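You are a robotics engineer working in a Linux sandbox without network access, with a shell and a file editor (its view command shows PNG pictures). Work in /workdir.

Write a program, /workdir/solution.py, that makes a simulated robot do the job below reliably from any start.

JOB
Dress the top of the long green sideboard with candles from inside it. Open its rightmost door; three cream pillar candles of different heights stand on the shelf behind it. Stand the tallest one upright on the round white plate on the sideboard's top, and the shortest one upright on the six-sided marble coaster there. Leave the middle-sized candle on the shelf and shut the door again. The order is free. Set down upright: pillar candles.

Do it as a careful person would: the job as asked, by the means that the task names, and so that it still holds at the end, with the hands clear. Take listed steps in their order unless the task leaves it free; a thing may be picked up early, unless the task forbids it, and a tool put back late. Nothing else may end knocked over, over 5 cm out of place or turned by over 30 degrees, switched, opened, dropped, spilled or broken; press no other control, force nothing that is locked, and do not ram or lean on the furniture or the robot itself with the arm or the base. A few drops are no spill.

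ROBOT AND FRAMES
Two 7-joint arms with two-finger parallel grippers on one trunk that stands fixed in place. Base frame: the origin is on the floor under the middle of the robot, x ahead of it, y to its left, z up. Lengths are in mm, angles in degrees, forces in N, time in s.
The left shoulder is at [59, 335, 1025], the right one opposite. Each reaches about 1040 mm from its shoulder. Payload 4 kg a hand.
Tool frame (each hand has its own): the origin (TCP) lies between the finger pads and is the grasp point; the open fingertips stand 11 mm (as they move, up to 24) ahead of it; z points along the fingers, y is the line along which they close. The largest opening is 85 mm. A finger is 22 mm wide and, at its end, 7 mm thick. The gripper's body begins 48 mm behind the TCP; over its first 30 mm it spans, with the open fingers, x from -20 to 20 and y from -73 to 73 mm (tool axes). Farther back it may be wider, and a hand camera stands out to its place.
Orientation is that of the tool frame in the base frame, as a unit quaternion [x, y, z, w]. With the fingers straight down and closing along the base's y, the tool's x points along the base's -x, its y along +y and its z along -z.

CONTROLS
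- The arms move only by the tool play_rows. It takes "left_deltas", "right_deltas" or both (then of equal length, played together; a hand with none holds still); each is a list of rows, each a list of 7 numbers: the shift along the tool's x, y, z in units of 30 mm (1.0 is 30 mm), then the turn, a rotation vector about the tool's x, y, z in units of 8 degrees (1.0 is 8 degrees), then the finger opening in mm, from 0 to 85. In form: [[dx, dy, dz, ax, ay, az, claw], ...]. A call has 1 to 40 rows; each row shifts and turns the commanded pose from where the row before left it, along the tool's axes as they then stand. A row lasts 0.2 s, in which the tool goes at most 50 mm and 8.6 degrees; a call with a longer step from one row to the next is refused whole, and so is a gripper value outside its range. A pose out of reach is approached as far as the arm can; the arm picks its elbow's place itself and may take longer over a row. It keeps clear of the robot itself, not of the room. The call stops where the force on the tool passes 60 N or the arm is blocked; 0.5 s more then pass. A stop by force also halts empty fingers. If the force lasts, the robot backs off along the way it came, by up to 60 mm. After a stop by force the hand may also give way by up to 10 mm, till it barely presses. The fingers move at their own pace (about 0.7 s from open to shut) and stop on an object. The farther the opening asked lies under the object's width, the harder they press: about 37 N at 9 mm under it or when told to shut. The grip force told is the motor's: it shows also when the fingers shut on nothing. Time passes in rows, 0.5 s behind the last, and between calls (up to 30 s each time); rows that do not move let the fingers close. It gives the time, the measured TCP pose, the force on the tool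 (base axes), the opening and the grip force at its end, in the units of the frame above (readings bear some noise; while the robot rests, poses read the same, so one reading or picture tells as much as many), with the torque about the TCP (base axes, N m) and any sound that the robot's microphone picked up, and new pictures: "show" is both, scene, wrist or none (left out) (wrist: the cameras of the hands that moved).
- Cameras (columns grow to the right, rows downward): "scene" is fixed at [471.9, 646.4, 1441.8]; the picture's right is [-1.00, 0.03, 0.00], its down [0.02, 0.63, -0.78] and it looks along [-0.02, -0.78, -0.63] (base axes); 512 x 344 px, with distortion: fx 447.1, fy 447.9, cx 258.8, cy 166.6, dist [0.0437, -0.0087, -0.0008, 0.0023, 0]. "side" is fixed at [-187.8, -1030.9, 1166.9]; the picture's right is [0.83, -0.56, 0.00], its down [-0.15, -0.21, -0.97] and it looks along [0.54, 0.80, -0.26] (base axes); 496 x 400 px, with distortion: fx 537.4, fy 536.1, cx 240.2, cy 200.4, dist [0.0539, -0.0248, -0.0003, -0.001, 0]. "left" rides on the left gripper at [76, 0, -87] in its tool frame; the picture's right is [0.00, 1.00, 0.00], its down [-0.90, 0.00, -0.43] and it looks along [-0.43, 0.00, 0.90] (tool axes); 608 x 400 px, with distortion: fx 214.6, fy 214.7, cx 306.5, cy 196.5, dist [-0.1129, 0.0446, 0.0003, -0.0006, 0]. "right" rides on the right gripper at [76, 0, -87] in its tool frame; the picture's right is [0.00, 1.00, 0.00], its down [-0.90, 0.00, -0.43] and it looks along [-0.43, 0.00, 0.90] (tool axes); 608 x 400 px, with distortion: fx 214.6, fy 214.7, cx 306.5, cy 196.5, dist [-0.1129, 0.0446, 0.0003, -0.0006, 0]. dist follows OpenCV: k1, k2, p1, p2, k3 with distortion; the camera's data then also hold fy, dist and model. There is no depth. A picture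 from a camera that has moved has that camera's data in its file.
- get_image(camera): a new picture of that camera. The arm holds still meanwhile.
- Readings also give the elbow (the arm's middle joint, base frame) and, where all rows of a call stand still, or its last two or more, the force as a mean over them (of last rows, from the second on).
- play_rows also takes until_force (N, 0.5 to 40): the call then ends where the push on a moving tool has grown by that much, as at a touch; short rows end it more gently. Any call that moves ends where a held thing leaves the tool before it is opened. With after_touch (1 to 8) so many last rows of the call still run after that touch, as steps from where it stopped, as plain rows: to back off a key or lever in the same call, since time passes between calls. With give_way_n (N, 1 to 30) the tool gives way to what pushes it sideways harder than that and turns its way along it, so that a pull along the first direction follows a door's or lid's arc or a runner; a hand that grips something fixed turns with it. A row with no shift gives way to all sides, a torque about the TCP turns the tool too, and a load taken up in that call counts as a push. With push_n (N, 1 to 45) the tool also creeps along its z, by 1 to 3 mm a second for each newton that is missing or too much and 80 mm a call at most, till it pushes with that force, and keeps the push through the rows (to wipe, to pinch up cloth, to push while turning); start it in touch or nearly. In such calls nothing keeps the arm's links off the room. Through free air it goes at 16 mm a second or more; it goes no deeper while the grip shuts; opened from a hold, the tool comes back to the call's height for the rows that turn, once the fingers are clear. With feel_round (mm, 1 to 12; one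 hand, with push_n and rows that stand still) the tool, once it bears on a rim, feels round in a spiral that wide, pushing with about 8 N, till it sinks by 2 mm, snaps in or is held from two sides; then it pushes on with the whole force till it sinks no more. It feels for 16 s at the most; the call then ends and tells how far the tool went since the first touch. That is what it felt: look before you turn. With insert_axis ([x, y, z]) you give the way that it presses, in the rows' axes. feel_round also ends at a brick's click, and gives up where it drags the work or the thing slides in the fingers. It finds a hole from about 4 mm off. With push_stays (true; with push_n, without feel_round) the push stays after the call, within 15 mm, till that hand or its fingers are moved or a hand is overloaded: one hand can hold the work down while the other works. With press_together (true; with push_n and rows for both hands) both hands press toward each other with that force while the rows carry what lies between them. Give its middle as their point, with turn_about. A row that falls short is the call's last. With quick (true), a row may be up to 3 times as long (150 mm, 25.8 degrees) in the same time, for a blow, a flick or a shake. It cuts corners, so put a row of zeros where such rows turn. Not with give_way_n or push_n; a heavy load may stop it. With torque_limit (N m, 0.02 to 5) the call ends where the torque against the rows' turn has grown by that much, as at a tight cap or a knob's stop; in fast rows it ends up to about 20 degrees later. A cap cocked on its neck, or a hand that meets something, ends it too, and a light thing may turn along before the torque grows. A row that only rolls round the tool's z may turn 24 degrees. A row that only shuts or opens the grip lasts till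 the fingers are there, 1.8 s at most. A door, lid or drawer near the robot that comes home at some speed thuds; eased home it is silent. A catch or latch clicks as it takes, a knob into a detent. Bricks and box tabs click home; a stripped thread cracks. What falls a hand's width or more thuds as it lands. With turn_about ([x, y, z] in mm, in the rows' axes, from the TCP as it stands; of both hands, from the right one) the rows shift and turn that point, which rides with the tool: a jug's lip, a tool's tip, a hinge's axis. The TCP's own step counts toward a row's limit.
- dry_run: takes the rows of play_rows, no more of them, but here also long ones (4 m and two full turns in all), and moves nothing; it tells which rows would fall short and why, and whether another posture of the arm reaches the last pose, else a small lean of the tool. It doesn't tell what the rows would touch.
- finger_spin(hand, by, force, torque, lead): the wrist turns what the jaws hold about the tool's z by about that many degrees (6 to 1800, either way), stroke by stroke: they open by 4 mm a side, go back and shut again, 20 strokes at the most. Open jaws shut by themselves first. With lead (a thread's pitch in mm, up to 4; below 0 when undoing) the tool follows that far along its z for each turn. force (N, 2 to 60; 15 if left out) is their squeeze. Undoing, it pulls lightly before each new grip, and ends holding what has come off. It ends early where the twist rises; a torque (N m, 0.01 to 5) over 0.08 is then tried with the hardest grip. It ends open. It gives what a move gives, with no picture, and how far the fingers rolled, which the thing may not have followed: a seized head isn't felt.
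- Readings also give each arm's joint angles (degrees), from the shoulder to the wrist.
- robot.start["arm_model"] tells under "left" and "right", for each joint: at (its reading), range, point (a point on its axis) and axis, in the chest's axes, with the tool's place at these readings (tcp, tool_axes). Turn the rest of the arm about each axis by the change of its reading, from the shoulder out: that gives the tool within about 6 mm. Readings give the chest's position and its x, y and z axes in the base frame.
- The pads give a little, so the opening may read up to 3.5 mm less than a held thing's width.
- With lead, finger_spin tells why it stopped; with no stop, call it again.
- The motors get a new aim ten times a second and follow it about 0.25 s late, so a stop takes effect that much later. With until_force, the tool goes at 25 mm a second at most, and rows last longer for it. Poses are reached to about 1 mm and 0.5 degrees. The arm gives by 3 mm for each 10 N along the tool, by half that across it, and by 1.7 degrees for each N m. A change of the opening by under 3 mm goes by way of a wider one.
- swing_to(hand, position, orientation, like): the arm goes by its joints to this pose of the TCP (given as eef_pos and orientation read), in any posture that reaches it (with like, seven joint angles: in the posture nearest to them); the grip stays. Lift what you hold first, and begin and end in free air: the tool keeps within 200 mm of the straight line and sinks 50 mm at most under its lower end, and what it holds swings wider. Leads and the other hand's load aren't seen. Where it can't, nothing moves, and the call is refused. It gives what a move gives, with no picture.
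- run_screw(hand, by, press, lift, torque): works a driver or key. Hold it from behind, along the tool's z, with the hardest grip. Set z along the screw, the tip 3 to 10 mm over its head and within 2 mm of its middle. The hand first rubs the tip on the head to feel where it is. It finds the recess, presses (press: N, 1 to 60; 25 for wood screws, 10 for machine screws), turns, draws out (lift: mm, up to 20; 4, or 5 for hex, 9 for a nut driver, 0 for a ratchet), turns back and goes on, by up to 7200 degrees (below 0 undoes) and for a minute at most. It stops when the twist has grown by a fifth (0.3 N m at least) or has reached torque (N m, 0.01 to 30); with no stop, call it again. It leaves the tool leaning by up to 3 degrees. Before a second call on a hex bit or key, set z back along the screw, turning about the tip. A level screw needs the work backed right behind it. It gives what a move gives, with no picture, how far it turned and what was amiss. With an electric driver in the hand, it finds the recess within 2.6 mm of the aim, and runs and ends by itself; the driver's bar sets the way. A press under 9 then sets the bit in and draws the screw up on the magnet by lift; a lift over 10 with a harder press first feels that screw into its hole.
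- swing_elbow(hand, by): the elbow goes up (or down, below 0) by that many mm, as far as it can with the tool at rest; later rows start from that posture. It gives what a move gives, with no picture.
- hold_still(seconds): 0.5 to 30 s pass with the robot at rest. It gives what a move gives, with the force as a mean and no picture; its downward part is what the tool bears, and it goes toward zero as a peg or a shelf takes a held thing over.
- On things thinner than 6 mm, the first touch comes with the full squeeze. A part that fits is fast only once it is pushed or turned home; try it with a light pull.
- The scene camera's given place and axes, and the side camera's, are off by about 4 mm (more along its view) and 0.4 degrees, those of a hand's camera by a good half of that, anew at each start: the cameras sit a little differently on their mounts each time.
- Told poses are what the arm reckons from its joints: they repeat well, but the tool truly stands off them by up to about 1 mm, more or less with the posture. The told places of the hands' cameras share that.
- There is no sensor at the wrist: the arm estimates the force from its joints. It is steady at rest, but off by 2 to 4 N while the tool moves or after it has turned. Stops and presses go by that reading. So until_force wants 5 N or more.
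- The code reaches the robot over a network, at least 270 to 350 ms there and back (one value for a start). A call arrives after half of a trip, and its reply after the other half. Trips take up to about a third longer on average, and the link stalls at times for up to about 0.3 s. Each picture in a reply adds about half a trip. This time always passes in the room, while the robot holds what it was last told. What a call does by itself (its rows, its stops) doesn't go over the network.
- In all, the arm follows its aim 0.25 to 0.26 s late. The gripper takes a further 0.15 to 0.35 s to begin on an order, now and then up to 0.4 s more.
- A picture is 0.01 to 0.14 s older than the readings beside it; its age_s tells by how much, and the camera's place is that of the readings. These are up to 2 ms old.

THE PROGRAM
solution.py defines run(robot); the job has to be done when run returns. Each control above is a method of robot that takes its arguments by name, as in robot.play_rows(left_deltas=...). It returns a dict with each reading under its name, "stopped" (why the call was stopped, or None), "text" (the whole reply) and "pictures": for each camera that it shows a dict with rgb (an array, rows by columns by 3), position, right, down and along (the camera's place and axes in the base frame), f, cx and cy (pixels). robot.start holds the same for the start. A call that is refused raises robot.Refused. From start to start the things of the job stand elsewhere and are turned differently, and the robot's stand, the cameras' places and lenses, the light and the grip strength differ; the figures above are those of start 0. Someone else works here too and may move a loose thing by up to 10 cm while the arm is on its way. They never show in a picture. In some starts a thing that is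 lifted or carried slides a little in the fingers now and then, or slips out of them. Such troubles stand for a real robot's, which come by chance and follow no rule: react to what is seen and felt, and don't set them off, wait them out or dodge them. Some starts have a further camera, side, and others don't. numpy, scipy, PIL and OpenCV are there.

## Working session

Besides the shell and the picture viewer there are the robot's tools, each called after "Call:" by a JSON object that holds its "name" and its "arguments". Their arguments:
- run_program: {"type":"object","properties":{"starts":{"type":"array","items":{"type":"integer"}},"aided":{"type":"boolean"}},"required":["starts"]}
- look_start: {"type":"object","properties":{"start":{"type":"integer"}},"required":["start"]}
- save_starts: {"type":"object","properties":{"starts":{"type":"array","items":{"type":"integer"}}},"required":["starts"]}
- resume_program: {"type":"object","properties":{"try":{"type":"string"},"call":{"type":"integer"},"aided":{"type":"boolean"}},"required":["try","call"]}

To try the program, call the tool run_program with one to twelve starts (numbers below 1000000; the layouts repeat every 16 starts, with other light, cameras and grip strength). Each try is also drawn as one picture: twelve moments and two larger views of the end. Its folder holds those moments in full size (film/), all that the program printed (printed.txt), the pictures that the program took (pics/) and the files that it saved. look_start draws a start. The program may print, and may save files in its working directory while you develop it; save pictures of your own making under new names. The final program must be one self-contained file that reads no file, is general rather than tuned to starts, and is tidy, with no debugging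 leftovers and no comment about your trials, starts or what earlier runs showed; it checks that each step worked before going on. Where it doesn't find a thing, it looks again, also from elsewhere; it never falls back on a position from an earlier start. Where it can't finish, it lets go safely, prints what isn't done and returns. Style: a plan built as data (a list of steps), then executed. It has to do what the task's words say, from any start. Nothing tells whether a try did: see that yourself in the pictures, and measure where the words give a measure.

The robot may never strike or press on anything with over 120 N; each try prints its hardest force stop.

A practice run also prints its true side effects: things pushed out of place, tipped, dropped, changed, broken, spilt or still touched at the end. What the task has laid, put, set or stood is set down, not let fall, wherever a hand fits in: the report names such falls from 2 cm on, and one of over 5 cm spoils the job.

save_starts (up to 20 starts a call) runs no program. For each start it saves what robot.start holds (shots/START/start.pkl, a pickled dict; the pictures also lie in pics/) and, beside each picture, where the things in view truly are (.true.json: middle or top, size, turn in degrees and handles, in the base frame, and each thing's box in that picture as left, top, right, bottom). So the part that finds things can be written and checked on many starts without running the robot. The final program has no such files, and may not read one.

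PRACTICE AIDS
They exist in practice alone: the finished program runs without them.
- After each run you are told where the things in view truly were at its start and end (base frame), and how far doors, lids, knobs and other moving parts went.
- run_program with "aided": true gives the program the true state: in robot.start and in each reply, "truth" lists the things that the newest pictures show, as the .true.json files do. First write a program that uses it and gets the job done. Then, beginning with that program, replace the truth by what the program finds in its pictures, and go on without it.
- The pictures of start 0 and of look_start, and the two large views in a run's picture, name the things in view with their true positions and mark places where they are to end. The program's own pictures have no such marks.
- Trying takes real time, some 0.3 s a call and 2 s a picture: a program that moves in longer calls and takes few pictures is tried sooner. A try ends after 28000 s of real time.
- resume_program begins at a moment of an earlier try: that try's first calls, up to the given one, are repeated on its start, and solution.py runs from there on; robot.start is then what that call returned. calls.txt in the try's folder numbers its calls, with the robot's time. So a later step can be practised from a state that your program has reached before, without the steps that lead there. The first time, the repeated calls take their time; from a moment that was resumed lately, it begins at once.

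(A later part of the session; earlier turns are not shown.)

```bash
cd /workdir && sed -n 520,1080p solution.py
```

```text
def door_routes(arm, now, room, last, v, rng):
    """Ways to bring the fingers to the door at v, and to lead it from its present angle to another."""
    routes = Routes(arm, gap=TAB_GAP).branch(pitch=(66, 74, 82, 90, 98, 106), roll=(0, 180))

    def poses(angle, back=0.0):
        return door_pose(angle, routes["pitch"], routes["roll"], v, back)

    routes.begin(*poses(room.door, 75), room, TAB_GAP, 40, rng)
    if not len(routes):
        return routes
    routes["start"] = routes["q"]
    routes["cost"] = joint_travel(routes["q"], now) / 60 + np.abs(routes["pitch"] - 86) / 10
    routes.prune(120, "pitch", "roll")
    free = replace(room, door=None)
    for angle in np.linspace(room.door, last, int(abs(last - room.door) / 6) + 2):
        routes.go(*poses(angle), free, TAB_GAP)
    return routes.go(*poses(last, 75), free, TAB_GAP)


LIFT = 14.0              # how far a candle is lifted over the shelf
CARRY_Z = TOP_Z + 45.0   # the height of a candle's foot on its way over the top
OUTSIDE_U = -62.0        # where a candle rises past the top's edge
HELD_GAP = 2 * CANDLE_RADIUS


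@dataclass(frozen=True)
class Manner:
    """How a candle is fetched."""
    gap: float = OPEN_GAP
    least: float = 4.0            # the least margin of a route
    slack: float = 0.0            # how far the hand may reach into a neighbouring candle, which then gives way
    aheads: tuple = (0, 6)        # how far ahead of the TCP the candle's axis may stand
    lifts: tuple = (LIFT, 26.0)   # with the camera over the hand, and under it, where it cannot see a slide
    steps: tuple = (5.0, 4.0)     # between the headings and between the pitches that are tried


ROOMY = Manner()
SNUG = Manner(gap=HELD_GAP + 9, least=LEAST, slack=7.0)
BY_FINGERTIPS = replace(SNUG, aheads=(11, 17, 21), lifts=(4.0, 4.0), steps=(2.5, 2.0))


def grip_pose(grip, place):
    """The tool pose that holds an upright candle at a place: its foot's u, v, z and the hand's heading.

    A grip has the tool's pitch and roll, the TCP's `rise` over the foot and how far the candle's
    axis stands `ahead` of the TCP.
    """
    rise, ahead, heading = np.asarray(grip["rise"]), np.asarray(grip["ahead"]), place[..., 3]
    return (place[..., :3] + rise[..., None] * UP - ahead[..., None] * direction(heading),
            tool_axes(heading, grip["pitch"], grip["roll"]))


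def drawn_back(place, back, rise=0.0, bearing=0.0):
    """The place that lies this far back from another, against its heading turned by the bearing."""
    way = direction(place[..., 3] + bearing)
    return place + vectors(-back * way[..., 0], -back * way[..., 1], rise, 0.0)


def hand_margin(grip, place, room, gap):
    tcp, axes = grip_pose(grip, place)
    local, radii = hand_balls(gap)
    return least_clearance(room.distance(tcp[:, None] + local @ axes.transpose(0, 2, 1)) - radii)


class CandleRoutes(Routes):
    """Routes that go from place to place with one grip."""

    def lead(self, name, place, room, gap):
        if len(self):
            self[name] = self["place"] = np.broadcast_to(place, (len(self), 4))
            self.go(*grip_pose(self, self["place"]), room, gap)
        return self

    def take_load(self, height):
        """From here on the routes carry the candle, as three balls along its axis."""
        heights = np.linspace(CANDLE_RADIUS + 25, max(height - 22, CANDLE_RADIUS + 25), 3)
        centres = vectors(self["ahead"][:, None], 0.0, heights - self["rise"][:, None])
        self["load"] = centres @ tool_axes(0.0, self["pitch"], self["roll"])
        self["mass"] = np.full(len(self), CANDLE_MASS * height)

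    def choose_grips(self, candle, room, manner, firm):
        """Branch over the side grips of a candle that leave room for the hand.

        A firm grip lies well under the candle's top and in full view of the hand's camera.
        """
        self.branch(heading=np.arange(-75, 76, manner.steps[0]), pitch=np.arange(6, 39, manner.steps[1]),
                    roll=(0,) if firm else (0, 180), under=(30, 42, 60, 75) if firm else (14, 20, 30, 42, 60, 75),
                    ahead=manner.aheads)
        pitch, under, ahead = np.radians(self["pitch"]), self["under"], self["ahead"]
        palm_to_rim = 48 - (CANDLE_RADIUS - ahead) * np.cos(pitch) - under * np.sin(pitch)
        palm_to_side = 48 * np.cos(pitch) - 20 * np.sin(pitch) - CANDLE_RADIUS + ahead
        self["rise"] = candle.height - under
        self["lift"] = np.where(self["roll"], manner.lifts[1], manner.lifts[0])
        self["place"] = vectors(*candle.foot, self["heading"])
        self["cost"] = (np.abs(self["pitch"] - 18) / 8 + self["roll"] / 40 + ahead / 2 + np.maximum(42 - under, 0) / 3
                        + np.abs(self["rise"] - 0.55 * candle.height) / 15)
        self.keep((self["rise"] >= 0.4 * candle.height) & (np.maximum(palm_to_rim, palm_to_side) >= 2))
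        self.keep(self.arm.may_reach(*grip_pose(self, self["place"])))
        self.limit(hand_margin(self, self["place"], room, manner.gap))
        self.limit(hand_margin(self, drawn_back(self["place"], 0, self["lift"]), room, HELD_GAP))
        self.limit(hand_margin(self, drawn_back(self["place"], 50), room, manner.gap))
        self["tier"] = self["pitch"] // 14
        return self.prune(170, "heading", "roll", "tier")

    def add_way_in(self, now, room, candle, gap, rng):
        """Find the way from free air to each grip, planned backward from the grip."""
        self.begin(*grip_pose(self, self["place"]), room, gap, 14, rng)
        if not len(self):
            return self
        self["grip"], self["grip q"] = self["place"], self["q"]
        self["cost"] = self["cost"] + joint_travel(self["q"], now) / 100
        self.prune(200, "heading", "roll", "tier").branch(reach=(60, 125))
        self["cost"] = self["cost"] + (125 - self["reach"]) / 30
        self.lead("stand off", drawn_back(self["grip"], self["reach"]), room, gap)
        if candle.inside:
            self.prune(110, "heading", "roll").branch(aside=(-70, 0, 70, 140), veer=(0, 0.5))
            self["cost"] = self["cost"] + np.abs(self["aside"]) / 200 + self["veer"]
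            place = self["place"]
            self.lead("entry", vectors(OUTSIDE_U, place[:, 1] + self["aside"], place[:, 2] + 15,
                                       place[:, 3] * (1 - self["veer"])), room, gap)
        else:
            self.lead("entry", drawn_back(self["place"], 20, 40), room, gap)
        self["start"] = self["q"]
        self.prune(70, "heading", "roll")
        if len(self):
            self["q"], self["place"] = self["grip q"], self["grip"]
            self["tcp"], self["axes"] = grip_pose(self, self["grip"])
        return self

    def add_drawing(self, room):
        """Draw the lifted candle from among its neighbours."""
        self.branch(back=(40, 100), bearing=(-55, 0, 55))
        self["cost"] = self["cost"] + np.abs(self["bearing"]) / 55
        self.lead("drawn", drawn_back(self["place"], self["back"], 0, self["bearing"]), room, HELD_GAP)
        return self.prune(70, "heading", "roll", "bearing")

    def add_way_out(self, room):
        """Take the candle out of the cupboard and raise it over the top's edge."""
        self.branch(shift=(-130, -60, 0, 60, 130), swerve=(-25, 0, 25))
        self["cost"] = self["cost"] + np.abs(self["shift"]) / 150 + np.abs(self["swerve"]) / 50
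        place = self["place"] + vectors(0.0, self["shift"], 0.0, self["swerve"])
        self.lead("outside", vectors(OUTSIDE_U, *place.T[1:]), room, HELD_GAP)
        self["facing"] = self["place"][:, 3] // 10
        place = self.prune(200, "facing", "shift")["place"]
        self.lead("raised", vectors(OUTSIDE_U, place[:, 1], CARRY_Z, place[:, 3]), room, HELD_GAP)
        return self.prune(50, "facing", "tier")

    def add_way_down(self, room, spots):
        """Carry the candle over one of the spots (best first), set it down and draw the open hand back."""
        self.branch(spot=range(len(spots)), last=np.arange(-75, 76, 15), lead_in=(0, 110))
        self["cost"] = (self["cost"] + np.abs(self["last"] - self["place"][:, 3]) / 60 + self["lead_in"] / 200
                        + self["spot"] / 2)
        self["down"] = np.column_stack([spots[self["spot"].astype(int)], self["last"]])
        self.keep(self.arm.may_reach(*grip_pose(self, self["down"])))
        self.limit(hand_margin(self, self["down"], room, OPEN_GAP)).prune(600, "spot", "last", "lead_in")
        self["height"] = CARRY_Z - self["down"][:, 2] if spots[0, 2] > DOOR_TOP_Z else self["lift"]
        self.lead("before", drawn_back(self["down"], self["lead_in"], self["height"]), room, HELD_GAP)
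        self.lead("over", drawn_back(self["down"], 0, self["height"]), room, HELD_GAP)
        self.data.pop("load")
        self.lead("down", self["down"], room, HELD_GAP)
        return self.lead("away", drawn_back(self["down"], 110, LIFT), room, OPEN_GAP)


def fetch_routes(arm, now, room, candle, spots, manner, rng):
    """Ways for one arm to take a candle from the shelf or the top and stand it on one of the spots."""
    to_top = spots[0, 2] > DOOR_TOP_Z
    routes = CandleRoutes(arm, gap=manner.gap).choose_grips(candle, room, manner, firm=to_top)
    if not len(routes) or not len(routes.add_way_in(now, room, candle, manner.gap, rng)):
        return routes
    routes.take_load(candle.height)
    routes.lead("lifted", drawn_back(routes["grip"], 0, routes["lift"]), room, HELD_GAP)
    if not candle.inside:
        routes.lead("raised", drawn_back(routes["grip"], 0, CARRY_Z - candle.z), room, HELD_GAP)
    elif len(routes.add_drawing(room)) and to_top:
        routes.add_way_out(room)
    return routes.add_way_down(room, spots)


def placing_routes(arm, now, room, grip, place, height, spots):
    """Ways to stand a candle on one of the spots from the place where it is now held aloft."""
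    tcp, axes = arm.pose(now[None])[:2]
    routes = CandleRoutes(arm, q=now, tcp=tcp[0], axes=axes[0], place=place, **grip)
    routes.take_load(height)
    return routes.add_way_down(room, spots)


def free_spots(room, shunned):
    """The spots near the shelf's front that have the most room round them, best first."""
    spots = grid((SHELF_FRONT + 52, SHELF_FRONT + 85), np.arange(70, 480, 30), (SHELF_Z,))
    gaps = [post_distance(spots + 4 * UP, room.posts), spots[:, 1], 540 - spots[:, 1]]
    if room.balls is not None:
        gaps += [ball_distance(spots + z * UP, room.balls) for z in (20, 60, 100)]
    roominess = np.minimum.reduce(gaps) * (length(spots - shunned) > 40)
    best = np.argsort(-roominess)[:6]
    return spots[best[roominess[best] > CANDLE_RADIUS + 8]]


@dataclass(frozen=True)
class Outlook:
    """Points that a camera is to see, and the spans of distance, elevation and heading to see them from."""
    sights: np.ndarray
    distances: tuple
    elevations: tuple
    headings: tuple


def view_routes(arm, now, room, outlook, blockers, shunned, rng):
    """Postures from which the hand's camera has all the sights in the open part of its picture."""
    sights, count = outlook.sights, 700
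    routes = Routes(arm).branch(distance=rng.uniform(*outlook.distances, count))
    heading, elevation = rng.uniform(*outlook.headings, count), rng.uniform(*outlook.elevations, count)
    eye = sights.mean(0) - routes["distance"][:, None] * direction(heading, elevation)
    roll = rng.choice([0.0, 180.0], count) + rng.normal(0, 25, count)
    axes = tool_axes(heading, elevation, roll) @ Rotation.from_euler("y", 9, degrees=True).as_matrix()
    routes["eye"], routes["tcp"], routes["axes"] = eye, eye - turned(axes, CAMERA_AT), axes
    seen = (sights - eye[:, None]) @ axes
    tilt = np.degrees(np.arctan2(-seen[..., 0], seen[..., 2]))
    framed = (tilt > -10) & (tilt < 27) & (np.abs(seen[..., 1]) < seen[..., 2])
    lines = eye[:, None, None] + np.linspace(0.05, 0.85, 17)[:, None] * (sights - eye[:, None])[:, :, None]
    hidden = (replace(room, balls=blockers).distance(lines) < 4).any(2)
    routes["cost"] = 12 * (hidden | ~framed).mean(1) * len(sights) ** 0.5 + routes["distance"] / 100
    for place in shunned:
        routes["cost"] = routes["cost"] + np.maximum(160 - length(eye - place), 0) / 10
    routes.keep(arm.may_reach(routes["tcp"], axes)).prune(160)
    routes.begin(routes["tcp"], routes["axes"], room, OPEN_GAP, 5, rng)
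    if len(routes):
        routes["start"] = routes["q"]
        routes["cost"] = routes["cost"] + joint_travel(routes["q"], now) / 80
    return routes.prune(25)


# ---------------------------------------------------------------- seeing

# Weights on the logarithms of red, green and blue under which a thing outshines what lies round it.
BRASS, WHITE, CREAM = (1.3, 0.0, -0.5), (1.0, -0.6, 0.4), (-0.6, 0.0, 1.4)
ANY_COLOUR = (0.33, 0.33, 0.33), (1.0, 0.0, -1.0), (-0.7, 1.4, -0.7)
FAINT = 0.012   # a slope of these, for each pixel, under which an edge counts less
# One open jaw and half of the palm in the hand's own picture, in focal lengths from its middle.
JAW_OUTLINE = np.array([(0.25, 0.61), (0.29, 0.5), (0.21, 0.33), (0.21, 0.08), (0.36, 0.08), (0.56, 0.3),
                        (0.78, 0.32), (1.4, 1.0)])


class View:
    """A picture with its camera placed in the sideboard's frame. Pixels are complex: column + row * 1j."""

    def __init__(self, picture, site):
        self.site = site
        self.eye = site.from_base(picture["position"])
        self.axes = site.axes.T @ np.column_stack([picture[name] for name in ("right", "down", "along")])
        self.lens = np.array([[picture["f"], 0, picture["cx"]], [0, picture.get("fy", picture["f"]), picture["cy"]],
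                              [0, 0, 1]])
        self.dist = np.array(picture.get("dist", np.zeros(5)), float)
        self.colours = np.log(cv2.GaussianBlur(picture["rgb"].astype(np.float32), (0, 0), 1.0) + 10)
        self.clear = np.pad(np.ones(np.subtract(self.colours.shape[:2], 4), np.uint8), 2)

    def project(self, points):
        x, y, z = np.moveaxis((points - self.eye) @ self.axes, -1, 0)
        flat = (x + 1j * y) / np.maximum(z, 1.0)
        square = np.minimum(flat.real ** 2 + flat.imag ** 2, 3.5)
        k1, k2, p1, p2, k3 = self.dist
        radial, skew = 1 + square * (k1 + square * (k2 + square * k3)), p2 + 1j * p1
        bent = flat * (radial + 2 * (flat * np.conj(skew)).real) + square * skew
        return self.lens[0, 0] * bent.real + self.lens[0, 2] + 1j * (self.lens[1, 1] * bent.imag + self.lens[1, 2])

    def shows(self, points):
        """The share of these points that lie in the open part of the picture."""
        pixels = self.project(points)
        return ndimage.map_coordinates(self.clear, (pixels.imag, pixels.real), order=0).mean()

    def hide(self, points):
        """Mark what the convex body with these corners covers as unseen."""
        if ((points - self.eye) @ self.axes[:, 2]).min() > 5:
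            pixels = self.project(points)
            cv2.fillConvexPoly(self.clear, cv2.convexHull(vectors(pixels.real, pixels.imag).astype(np.int32)), 0)

    def hide_jaws(self, gap):
        side = JAW_OUTLINE - ((OPEN_GAP - gap) / 260, 0.0)
        corners = np.vstack([side, side[::-1] * (-1, 1)]) * np.diag(self.lens)[:2] + self.lens[:2, 2]
        cv2.fillPoly(self.clear, [corners.astype(np.int32)], 0)

    def hide_candle(self, candle):
        self.hide(np.vstack([candle.ring(-2, 4), candle.ring(candle.height + 4, 4)]))


class Edges:
    """A view's edges, each scaled against the strongest near it. Without a hue, any change of colour counts."""

    def __init__(self, view, hue=None):
        self.view, self.signed = view, hue is not None
        planes = view.colours @ np.transpose([hue] if self.signed else ANY_COLOUR)
        slopes = np.gradient(planes, axis=1) + 1j * np.gradient(planes, axis=0)
        strength = np.sqrt((np.abs(slopes) ** 2).sum(2))
        way = slopes[..., 0] / (strength + 1e-6) if self.signed else (slopes ** 2).sum(2) / (strength ** 2 + 1e-9)
        strongest = np.hypot(ndimage.maximum_filter(strength, 7), FAINT)
        crisp = np.clip(2.5 - 3 * ndimage.uniform_filter(strength, 15) / strongest, 0, 1)
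        sharp = view.clear * way * crisp * strength / strongest
        self.fields = {True: sharp, False: ndimage.gaussian_filter(sharp, 2.5)}

    def match(self, lines, exact=True):
        """How well each outline lies on edges, up to 1. Its lines run with the thing on their left."""
        total = weight = 0
        for line in lines:
            pixels = self.view.project(line)
            middle, run = (pixels[..., 1:] + pixels[..., :-1]) / 2, np.diff(pixels)
            size, way = np.minimum(np.abs(run), 30), np.conj(run) / (np.abs(run) + 1e-9)
            found = ndimage.map_coordinates(self.fields[exact], (middle.imag, middle.real), order=1)
            seen = ndimage.map_coordinates(self.view.clear, (middle.imag, middle.real), order=0)
            total = total - (size * ((found * way).imag if self.signed else (found * way ** 2).real)).sum(-1)
            weight = weight + (size * (0.3 + 0.7 * seen)).sum(-1)
        return total / (weight + 10)


def best_of(score, *spans, tries=4):
    """Score a grid roughly, climb from its highest peaks, and give the best point with its exact score."""
    points, steps = grid(*spans), np.array([values[1] - values[0] for values in spans], float)
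    scores = np.concatenate([score(*part.T, False) for part in np.array_split(points, len(points) // 2000 + 1)])
    table = scores.reshape([len(values) for values in spans])
    peaks = np.flatnonzero(table == ndimage.maximum_filter(table, 3))
    best = points[peaks[np.argsort(-scores[peaks])[:tries]]]
    around = steps * grid(*[(0, -0.5, 0.5, -1, 1) if len(spans) < 4 else (0, -0.7, 0.7)] * len(spans))
    for scale in (1, 0.6, 0.6, 0.3, 0.3, 0.15, 0.08):
        near = np.clip(best[:, None] + scale * around, points[0] - steps, points[-1] + steps)
        scores = score(*near.reshape(-1, len(spans)).T, True).reshape(len(best), -1)
        best = near[np.arange(len(best)), scores.argmax(1)]
    return best[scores.max(1).argmax()], scores.max()


def polygon(corners, pieces):
    """The line through these corners, each side cut into so many pieces."""
    shares = np.arange(pieces)[:, None] / pieces
    cuts = corners[..., :-1, None, :] + shares * np.diff(corners, axis=-2)[..., None, :]
    return np.concatenate([cuts.reshape(*corners.shape[:-2], -1, 3), corners[..., -1:, :]], -2)


def shifted(line, u, v, angle):
    """Copies of a line, each turned about the frame's upright axis and then shifted."""
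    return line @ np.swapaxes(about_z(angle), -1, -2) + vectors(u, v, 0.0)[..., None, :]


def tab_outline(v, pieces=5):
    back, lip, side = (10.0, v, DOOR_TOP_Z + 2), (TAB_LIP, v, TAB_LIP_Z), np.array([0, TAB_WIDTH / 2, 0])
    return polygon(np.array([back - side, back + side, lip + side, lip - side, back - side]), pieces)


def find_site(view, spans):
    """Place the sideboard by the tabs of its last two doors and its top's front edge.

    The spans are searched for the point midway between the tabs and for the turn of the view's frame.
    """
    brass, edges = Edges(view, BRASS), Edges(view)
    front = vectors(TOP_FRONT - 2, np.linspace(-480, 480, 49), TOP_Z - 2.5)

    def by_tabs(u, v, yaw, exact):
        tabs = (tab_outline(side * TAB_SPACING / 2, 5 if exact else 1) for side in (-1, 1))
        return brass.match([shifted(tab, u, v, yaw) for tab in tabs], exact)

    def by_all(u, v, yaw, exact):
        return (2 * by_tabs(u, v, yaw, exact) + edges.match([shifted(front, u, v, yaw)], exact)) / 3

    (u, v, yaw), _ = best_of(by_tabs, *spans, tries=12)
    (u, v, yaw), match = best_of(by_all, span(u, 2, 2), span(v, 2, 2), span(yaw, 6, 0.4))
    origin = view.site.to_base((u, v, 0.0) - (TAB_V + TAB_SPACING / 2) * direction(yaw + 90))
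    return Site(*origin[:2], view.site.yaw + yaw) if match > 0.5 else None


def find_door(view):
    """The door's angle, by where its tab is."""
    view.hide(grid((TOP_FRONT, 70), (400, 600), (TOP_Z,)))
    brass, tab = Edges(view, BRASS), tab_outline(TAB_V)

    def score(angle, out, exact):
        return brass.match([shifted(tab, *(out * direction(angle + 90).T)[:2], angle)], exact) - (out / 25) ** 2

    (angle, _), match = best_of(score, span(54, 56, 0.4), span(0, 4, 2))
    return max(angle, 0.0) if match > 0.45 else None


def find_stand(view, stand, expected=None):
    """Where a stand lies on the top. Less evidence will do at the place where it is expected."""
    white, sides = Edges(view, WHITE), stand.corners or 48
    rim = polygon(stand.radius * direction(np.linspace(0, 360, sides + 1)), 48 // sides)

    def score(u, v, turn, exact):
        middle, line = vectors(u, v, stand.rim_z)[:, None], shifted(rim, 0.0, 0.0, turn)
        to_eye = (view.eye - middle) * (1, 1, 0)
        facing = np.clip(3 * (line * to_eye).sum(2) / (stand.radius * length(to_eye) + 1), 0, 1)
        bonus = 0 if expected is None else 0.2 * np.exp(-(length(vectors(u, v) - expected) / 25) ** 4)
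        return white.match([middle + line - stand.thickness * facing[..., None] * UP], exact) + bonus

    (u, v, _), match = best_of(score, span(TOP_BACK / 2, TOP_BACK / 2 - 20, 7), span(310, 290, 7),
                               span(24, 24, 12) if stand.corners else (0, 1), tries=8)
    return np.array([u, v]) if match > 0.5 else None


def candle_outline(eye, foot, height, axes=np.eye(3)):
    """The lines of candles as seen from the eye: foot, two sides, skyline and the near half of the top's rim."""
    to_eye = turned(np.swapaxes(axes, -1, -2), eye - foot)
    facing = np.degrees(np.arctan2(to_eye[:, 1], to_eye[:, 0]))[:, None]
    half = np.degrees(np.arccos(CANDLE_RADIUS / np.maximum(length(to_eye[:, :2]), CANDLE_RADIUS)))[:, None]
    rise, shares = np.reshape(height, (-1, 1, 1)) * UP, np.linspace(-1, 1, 21)
    near = CANDLE_RADIUS * direction(facing + half * shares)
    skyline = CANDLE_RADIUS * direction(np.where((to_eye[:, 2] > height)[:, None],
                                                 facing + 180 + (180 - half) * shares, facing - half * shares))
    upright = np.linspace(0.05, 0.95, 13)[:, None] * rise
    lines = [near, near[:, -1:] + upright, near[:, :1] + upright[:, ::-1], skyline + rise, near[:, ::-1] + rise]
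    return [foot[:, None] + line @ np.swapaxes(axes, -1, -2) for line in lines]


def candle_match(cues, foot, height, exact):
    """How well upright candles lie on the edges of all these kinds."""
    lines = candle_outline(cues[0].view.eye, foot, height)
    return np.mean([cue.match(lines, exact) for cue in cues], 0)


def find_shelf_candle(view):
    """The clearest upright candle on the shelf, found by its foot and then measured."""
    cream, edges = Edges(view, CREAM), Edges(view)
    (u, v), by_foot = best_of(
        lambda u, v, exact: cream.match(candle_outline(view.eye, vectors(u, v, SHELF_Z), 60.0)[:3], exact),
        span(255, 150, 6), span(320, 280, 4), tries=10)
    (u, v, height), by_all = best_of(
        lambda u, v, height, exact: candle_match((cream, edges), vectors(u, v, SHELF_Z), height, exact),
        span(u, 4, 2.5), span(v, 4, 2.5), span(110, 56, 3), tries=6)
    return Candle(u, v, SHELF_Z, height) if by_foot > 0.5 and by_all > 0.35 else None


def find_shelf_candles(view):
    """The candles on the shelf whose tops the view shows, so that their heights can be trusted."""
    found, clear = [], view.clear.copy()
    while len(found) < 4 and (candle := find_shelf_candle(view)):
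        found.append(candle)
        view.hide_candle(candle)
    view.clear = clear
    return [candle for candle in found if view.shows(candle.ring(candle.height + 12)) > 0.8]


def fit_candle(view, guess, reach=20.0):
    """Where a known candle stands upright near its expected place; the camera's height may err a little."""
    cues = (Edges(view), Edges(view, CREAM)) if guess.inside else (Edges(view),)

    def score(u, v, error, exact):
        return candle_match(cues, vectors(u, v, guess.z + error), guess.height, exact) - (error / 25) ** 2

    (u, v, _), match = best_of(score, span(guess.u, reach, 2.5), span(guess.v, reach, 2.5), span(0, 4, 2), tries=6)
    return replace(guess, u=u, v=v) if match > 0.33 else None


def fit_grip(view, pose, grip, height):
    """The rise, ahead and pitch of a candle between the fingers, which let it slide and tip in their plane only."""
    (tcp, axes), edges = pose, Edges(view)

    def score(rise, ahead, pitch, aside, exact):
        upright = axes @ np.swapaxes(tool_axes(0.0, pitch, grip["roll"]), -1, -2)
        foot = tcp + turned(upright, vectors(ahead, aside, -rise))
        match = edges.match(candle_outline(view.eye, foot, height, upright), exact)
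        return match - exact * ((pitch - grip["pitch"]) / 25) ** 2

    best, match = best_of(score, span(grip["rise"] + 12, 24, 2), span(grip["ahead"] + 6, 18, 2),
                          span(grip["pitch"], 9, 3), span(0, 4, 2), tries=8)
    return best[:3] if match > 0.25 else None


# ---------------------------------------------------------------- driving the robot

def other_hand(hand):
    return HANDS[1 - HANDS.index(hand)]


class Driver:
    """Moves the arms and takes pictures, all in the sideboard's frame."""

    def __init__(self, robot):
        self.robot = robot
        self.reading = robot.start
        self.rng = np.random.default_rng(1)
        self.asked_gap = dict.fromkeys(HANDS, OPEN_GAP)
        self.loads = {}
        self.set_site(Site())

    def set_site(self, site):
        self.site = site
        self.aimed = {}
        self.arms = {hand: Arm(self.robot.start, hand, site) for hand in HANDS}

    def posture(self, hand):
        return np.array(self.reading[f"{hand}_joint angles"], float)

    def gap(self, hand):
        return self.reading[f"{hand}_finger_gap"]

    def force(self, hand):
        return np.array(self.reading[f"{hand}_wrist_force"]) @ self.site.axes

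    def pose(self, hand):
        axes = Rotation.from_quat(self.reading[f"{hand}_orientation"]).as_matrix()
        return self.site.from_base(self.reading[f"{hand}_eef_pos"]), self.site.axes.T @ axes

    def aim(self, hand):
        """The pose that the next rows start from: the last one asked for if it was reached, else the present one."""
        pose = self.pose(hand)
        aimed = self.aimed.get(hand, pose)
        return aimed if length(aimed[0] - pose[0]) < 5 else pose

    def volume(self, hand, grow=0.0):
        """The balls that cover an arm and what it holds."""
        tcp, axes = self.pose(hand)
        load = [(*(tcp + axes @ middle), CANDLE_RADIUS + 6 + grow) for middle in self.loads.get(hand, ())]
        return np.vstack([self.arms[hand].volume(self.posture(hand), self.gap(hand), grow), *load])

    def play(self, hand, rows, **options):
        """Play rows in calls of at most 40; tell why they were stopped, or None."""
        for first in range(0, len(rows), 40):
            part = [[float(x) for x in (*row, self.asked_gap[hand])] for row in rows[first:first + 40]]
            self.reading = self.robot.play_rows(**{f"{hand}_deltas": part}, **options)
            if self.reading["stopped"]:
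                self.aimed.pop(hand, None)
                return self.reading["stopped"]
        return None

    def glide(self, hand, poses, stride=30.0, ease=True, **options):
        """Lead the tool straight through the poses, by at most `stride` mm a row."""
        (tcp, axes), rows = self.aim(hand), []
        for goal, goal_axes in poses:
            shift, turn = goal - tcp, turn_between(axes, goal_axes)
            count = max(length(shift) / stride, np.degrees(length(turn)) / min(7.5, stride / 3))
            paces = np.ones(int(count) + 1)
            if ease:
                paces = np.r_[0.2, 0.55, paces, 0.55, 0.2] if count > 1.5 else np.r_[0.5, 1.0, 0.5]
            for share in paces / paces.sum():
                rows.append(np.r_[share * shift @ axes / 30, np.degrees(share * turn @ axes) / 8])
                axes = Rotation.from_rotvec(share * turn).as_matrix() @ axes
            tcp = tcp + shift
        self.aimed[hand] = tcp, axes
        return self.play(hand, rows, **options)

    def move(self, hand, poses, stride=30.0, ease=True):
        """Glide, and make sure that the tool arrived."""
        stopped = self.glide(hand, poses, stride, ease)
        missed = length(self.pose(hand)[0] - poses[-1][0])
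        if stopped or missed > 8:
            raise Failure(f"the {hand} hand ended {missed:.0f} mm from its goal ({stopped or 'out of reach'})")

    def set_gap(self, hand, gap):
        if gap != self.asked_gap[hand] or abs(gap - self.gap(hand)) > 3:
            self.asked_gap[hand] = gap
            self.play(hand, [np.zeros(6)])
        return self.gap(hand)

    def swing(self, hand, postures):
        """Swing through the postures; tell whether the arm followed them."""
        self.aimed.pop(hand, None)
        return all(self.hop(hand, q) for goal in postures
                   for q in split_swing(self.arms[hand], self.posture(hand), goal))

    def hop(self, hand, q):
        """Swing straight to a posture, in two halves if the whole is refused."""
        tcp, axes = (part[0] for part in self.arms[hand].pose(q[None])[:2])
        try:
            self.reading = self.robot.swing_to(
```

```bash
cd /workdir && sed -n 1080,1400p solution.py
```

```text
            self.reading = self.robot.swing_to(
                hand=hand, position=self.site.to_base(tcp).tolist(), like=q.tolist(),
                orientation=Rotation.from_matrix(self.site.axes @ axes).as_quat().tolist())
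        except self.robot.Refused:
            halfway = (self.posture(hand) + q) / 2
            return joint_travel(halfway, q) > 25 and self.hop(hand, halfway) and self.hop(hand, q)
        return not self.reading["stopped"] and np.abs(self.posture(hand) - q).max() <= 12

    def look(self, camera):
        return self.view(self.robot.get_image(camera=camera)["pictures"][camera], camera)

    def view(self, picture, camera):
        """A picture with the parts that the arms hide marked as unseen."""
        view = View(picture, self.site)
        corners = direction(*grid(np.arange(0, 360, 45), (-70, -25, 25, 70)).T)
        for hand in HANDS:
            if hand != camera:
                for ball in self.volume(hand, 3):
                    view.hide(ball[:3] + ball[3] * corners)
            elif hand not in self.loads:
                view.hide_jaws(self.gap(hand))
        return view


# ---------------------------------------------------------------- the job

CANDLES = ("tallest", "middle", "shortest")
DOOR_OUTLOOK = Outlook(vectors(0.0, TAB_V + np.array([-250, 0, 200]), DOOR_TOP_Z), (260, 380), (45, 75), (-40, 40))
TOP_OUTLOOK = Outlook(vectors(150.0, np.array([20, 260, 500]), TOP_Z), (330, 480), (50, 80), (-70, 70))
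SHELF_OUTLOOK = Outlook(np.array([(140, 80, 0), (140, 460, 0), (210, 90, 150), (210, 450, 150)]) + SHELF_Z * UP,
                        (290, 400), (22, 34), (-25, 25))
BRINK_U = SHELF_FRONT + 24.0   # the last place at which the shelf bears a candle safely
SEAT = ("rise", "ahead", "pitch")   # the parts of a grip that change when the candle slides
DRAGGING, LOOSE = LIFT / 2, 11.0    # slides after which its foot may drag, and after which it may be lost


def stand_outlook(stand, at):
    sights = vectors(*at, stand.rim_z) + stand.radius * direction(np.arange(0, 360, 60))
    return Outlook(sights, (260, 560), (28, 65), (-110, 110))


class Job(Driver):
    """The steps of the job, and what is known about the room so far."""

    def __init__(self, robot):
        super().__init__(robot)
        self.door = 0.0
        self.candles = {}
        self.stands = {}
        self.middle_home = None

    def room(self, without=(), idle=None, slack=0.0):
        """The room as now known, less some candles and with an idle arm in it."""
        posts = [candle.post(slack) for name, candle in self.candles.items() if name not in without]
        posts += [(*at, STANDS[name].radius, TOP_Z, STANDS[name].rim_z) for name, at in self.stands.items()]
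        return Room(self.site, self.door, tuple(posts), self.volume(idle, 10) if idle else None)

    def room_for(self, hand, keep_out):
        room = self.room(idle=other_hand(hand))
        return replace(room, balls=np.vstack([room.balls, *keep_out]))

    # Getting an arm somewhere.

    def travel(self, hand, posture, gap=OPEN_GAP):
        """Swing an empty hand to a posture by a clear path; tell whether it got there."""
        for direct in (True, False, True):
            now, room = self.posture(hand), self.room(idle=other_hand(hand))
            there = joint_travel(now, posture) < 8
            path = [] if there else find_swing(self.arms[hand], now, posture, room, self.rng, direct)
            if path is None:
                return False
            self.set_gap(hand, gap)
            if self.swing(hand, path):
                return True
        return False

    def take_post(self, hands, outlook, shunned=(), keep_out=(), blockers=None):
        """Bring the camera of one of the hands to an outlook; tell which hand, or None."""
        batches = []
        for hand in hands:
            room = self.room_for(hand, keep_out)
            batches.append(view_routes(self.arms[hand], self.posture(hand), room, outlook,
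                                       room.balls if blockers is None else blockers, shunned, self.rng))
        for route in best_first(batches)[:6]:
            if self.travel(route["hand"], route["start"]):
                return route["hand"]
        return None

    def search(self, what, find, outlook, first=(), hands=HANDS):
        """What `find` makes of the first picture that shows the thing, taken here and then elsewhere."""
        shunned = []
        for camera in (*first, *[None] * 5):
            camera = camera or self.take_post(hands, outlook, shunned)
            if camera:
                view = self.look(camera)
                found = find(view)
                if found is not None:
                    return found
                shunned.append(view.eye)
        raise Failure(f"could not find {what}")

    def make_way(self, hand, keep_out):
        """Take an arm out of the room that the other one is about to use."""
        arm, now, room = self.arms[hand], self.posture(hand), self.room_for(hand, [keep_out])
        if arm.margin(now[None], replace(room, posts=(), door=None))[0] >= 10:
            return True
        spread = np.array([45, 25, 25, 25, 25, 25, 10]) * self.rng.uniform(0.3, 1.3, (1500, 1))
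        q = np.vstack([now + self.rng.normal(0, spread), arm.home + self.rng.normal(0, spread)])
        tcp = self.site.to_base(arm.pose(q)[0])
        q = q[(arm.margin(q, room) > 40) & (tcp[:, 2] > 850) & (tcp[:, 0] > 100)]
        return any(self.travel(hand, goal) for goal in q[np.argsort(joint_travel(q, now))[:5]])

    def start_route(self, routes, watched=None):
        """Clear the way for the first route that can be begun, go to its start and return it."""
        for route in routes[:8]:
            hand, idle = route["hand"], other_hand(route["hand"])
            arm = self.arms[hand]
            path = find_swing(arm, self.posture(hand), route["start"], self.room(), self.rng)
            if path is None:
                continue
            path = [self.posture(hand), *path]
            passed = [np.linspace(a, b, int(joint_travel(a, b) / 10) + 2) for a, b in zip(path, path[1:])]
            keep_out = arm.volume(np.vstack([route["postures"], *passed]), grow=25)
            if (watched and self.watch(idle, watched, route, keep_out)) or self.make_way(idle, keep_out):
                if self.travel(hand, route["start"], route["gap"]):
                    return route
        return None

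    def watch(self, hand, name, route, keep_out):
        """Post a hand where it sees a stand while the other hand's candle hovers over it."""
        worker = self.arms[route["hand"]]
        hover = worker.approach(route["q"][None], *grip_pose(route, route["over"]), 4)
        load = [(*(route["over"][:3] + z * UP), CANDLE_RADIUS) for z in (20, 60, 100)]
        outlook = stand_outlook(STANDS[name], self.stands[name])
        return self.take_post([hand], outlook, (), [keep_out], np.vstack([worker.volume(hover), *load]))

    def rest(self):
        """Take the hands back to where they began; one may have to wait for the other."""
        at_home = {hand: self.travel(hand, self.arms[hand].home) for hand in (*HANDS, *HANDS)}
        for hand in HANDS:
            balls = self.volume(hand)
            if not at_home[hand] and (self.room().distance(balls[:, :3]) < balls[:, 3]).any():
                raise Failure(f"the {hand} arm may still touch something")

    # The sideboard and its door.

    def first_views(self):
        """The pictures of the start, and then more with the hands turned to look farther off."""
        for camera in (*HANDS, "scene"):
            yield self.view(self.robot.start["pictures"][camera], camera)
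        for heading in (0, -35, 35):
            for hand in HANDS:
                self.move(hand, [(self.pose(hand)[0], tool_axes(heading, 72, 180))])
                yield self.look(hand)

    def find_sideboard(self):
        anywhere = span(600, 400, 9), span(50, 600, 9), span(0, 75, 15)
        close_by = span(0, 40, 6), span(TAB_V + TAB_SPACING / 2, 40, 6), span(0, 4, 4)
        site = next(filter(None, (find_site(view, anywhere) for view in self.first_views())), None)
        if site is None:
            raise Failure("could not find the sideboard")
        self.set_site(site)
        self.set_site(self.search("the rightmost door", lambda view: find_site(view, close_by), DOOR_OUTLOOK))

    def go_to_door(self, angles, v=TAB_V):
        """Begin a route that leads the door to the first of these angles that leaves room to spare."""
        found = []
        for angle in angles:
            routes = best_first(door_routes(self.arms[hand], self.posture(hand), self.room(), angle, v, self.rng)
                                for hand in HANDS)
            found += [{**route, "angle": angle} for route in routes[:6]]
            if routes and routes[0]["margin"] >= 9:
                break
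        return self.start_route(sorted(found, key=lambda route: -route["worth"] - 0.3 * route["angle"]))

    def see_door(self, hand):
        sights = vectors(0.0, TAB_V + np.array([-150, 0, 30]), DOOR_TOP_Z) @ about_z(self.door).T
        self.door = self.search("the door's tab", find_door, Outlook(sights, (220, 360), (55, 85), (-60, 120)),
                                [hand], [hand])

    def lead_door(self, route):
        """Take the tab, lead the door round its hinge and let go; tell how far it stands from its goal."""
        hand, grip, planned = route["hand"], (route["pitch"], route["roll"]), self.door
        self.see_door(hand)
        if abs(self.door - planned) > 1.5 or not self.travel(hand, route["start"], TAB_GAP):
            return np.inf
        try:
            if self.take_tab(hand, grip):
                self.follow_arc(hand, grip, route["angle"])
        finally:
            self.leave_door(hand)
        self.see_door(hand)
        return abs(self.door - route["angle"])

    def take_tab(self, hand, grip):
        """Lower the fingers round the tab, farther out where they meet the door's edge, and grip it."""
        for _ in range(3):
            self.move(hand, [door_pose(self.door, *grip, back=25)], 20)
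            if not self.glide(hand, [door_pose(self.door, *grip)], 4, until_force=12):
                return abs(self.set_gap(hand, 0.0) - TAB_WIDTH) < 6
            self.door += 0.5
        return False

    def follow_arc(self, hand, grip, goal):
        """Lead the held tab in short arcs, giving way between them to any pull along the door."""
        slack, last = 0.0, max(goal, min(self.door, 2.0))

        def held(angle):
            tcp, axes = door_pose(angle, *grip)
            return tcp + slack * direction(angle + 90), axes

        while self.door != last:
            sense = np.sign(last - self.door)
            end = last if abs(last - self.door) < 14 else self.door + 11 * sense
            angles = [self.door]
            while angles[-1] != end:
                pace = min(1.8, 0.25 + 0.25 * abs(angles[-1]), 0.5 + 0.5 * abs(angles[-1] - self.door),
                           0.5 + 0.5 * abs(end - angles[-1]))
                angles.append(end if abs(end - angles[-1]) < pace else angles[-1] + pace * sense)
            stopped = self.glide(hand, [held(angle) for angle in angles[1:]], 30, ease=False)
            tcp, shut = self.pose(hand)[0], door_pose(0.0, *grip)[0]
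            reached = np.degrees(np.arctan2(-tcp[0], tcp[1]) - np.arctan2(-shut[0], shut[1]))
            if stopped or abs(reached - end) > 1.5 or abs(self.gap(hand) - TAB_WIDTH) > 7:
                self.door = max(reached, 0.0)
                return
            self.door = end
            slack += 0.1 * self.force(hand) @ direction(end + 90)
        if goal == 0:
            self.glide(hand, [held(-1.5)], 1.5, ease=False, until_force=10)
            self.door = 0.0

    def push_door(self, by):
        """Push the door some way in by its face, for when its tab is too near the trunk to be taken."""
        route = self.go_to_door([max(self.door - by, 0.0)], PUSH_V)
        if route is None:
            raise Failure("neither arm has a clear way to the door")
        hand, grip = route["hand"], (route["pitch"], route["roll"], PUSH_V)
        self.move(hand, [door_pose(self.door + 1, *grip, back=25)], 20)
        if not self.glide(hand, [door_pose(self.door + 1, *grip)], 4, until_force=12):
            self.glide(hand, [door_pose(angle, *grip) for angle in np.linspace(self.door, route["angle"], 5)], 3,
                       ease=False, until_force=25)
        self.leave_door(hand)
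        self.see_door(hand)

    def leave_door(self, hand):
        self.set_gap(hand, TAB_GAP)
        tcp, axes = self.pose(hand)
        self.move(hand, [(tcp - 75 * axes[:, 2], axes)], 15)

    def open_door(self):
        for _ in range(4):
            widest = widest_door(self.room())
            route = self.go_to_door(np.arange(widest, min(max(self.door, 50), widest) - 1, -4))
            if route is not None and self.lead_door(route) < 6:
                return
        raise Failure("the door did not open")

    def shut_door(self):
        for _ in range(5):
            route = self.go_to_door([0.0])
            if route is None:
                self.push_door(by=10)
            elif self.lead_door(route) < 1.2:
                return
        raise Failure("the door did not shut")

    # The candles and their stands.

    def find_stands(self):
        found = {}

        def find(view):
            for name, stand in STANDS.items():
                at = find_stand(view, stand)
                if at is not None:
                    found[name] = at
            return found if len(found) == len(STANDS) else None

        self.stands = self.search("the plate and the coaster", find, TOP_OUTLOOK)

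    def spot_on(self, stand):
        return np.r_[self.stands[stand], STANDS[stand].bed_z]

    def level_under(self, u, v, z):
        """The height of what would bear a candle that is let down from a point: stand, top, shelf or floor."""
        if u < (TOP_FRONT if z > TOP_Z else SHELF_FRONT) + 10:
            return 0.0
        beds = [STANDS[name].bed_z for name, at in self.stands.items() if length(at - (u, v)) < STANDS[name].radius]
        return max([TOP_Z, *beds]) if z > TOP_Z else SHELF_Z

    def see_stand(self, name, first, hands=HANDS):
        """Look anew where a stand is, and give the spot on it for a candle's foot. Like sightings are averaged."""
        known = self.stands[name]

        def find(view):
            for candle in self.candles.values():
                if not candle.inside:
                    view.hide_candle(candle)
            return find_stand(view, STANDS[name], known)

        seen = self.search(f"the {name}", find, stand_outlook(STANDS[name], known), first, hands)
        self.stands[name] = (known + seen) / 2 if length(seen - known) < 14 else seen
        return self.spot_on(name)

    def find_candles(self):
        """Find the candles that stand on the shelf, and tell them apart by their heights."""
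        names, seen = [name for name in CANDLES if name not in self.candles or self.candles[name].inside], []

        def tell_apart(candles):
            named = dict(zip(names, sorted(candles, key=lambda candle: -candle.height)))
            steps = np.diff([candle.height for candle in named.values()])
            return named if len(candles) == len(names) and np.all(steps < -10) else None

        def find(view):
            found = find_shelf_candles(view)
            seen[:] = found + [old for old in seen if all(length(old.foot - new.foot) > 50 for new in found)]
            return tell_apart(found) or tell_apart(seen)

        self.candles.update(self.search("the candles on the shelf", find, SHELF_OUTLOOK))

    def is_placed(self, name, stand, first):
```

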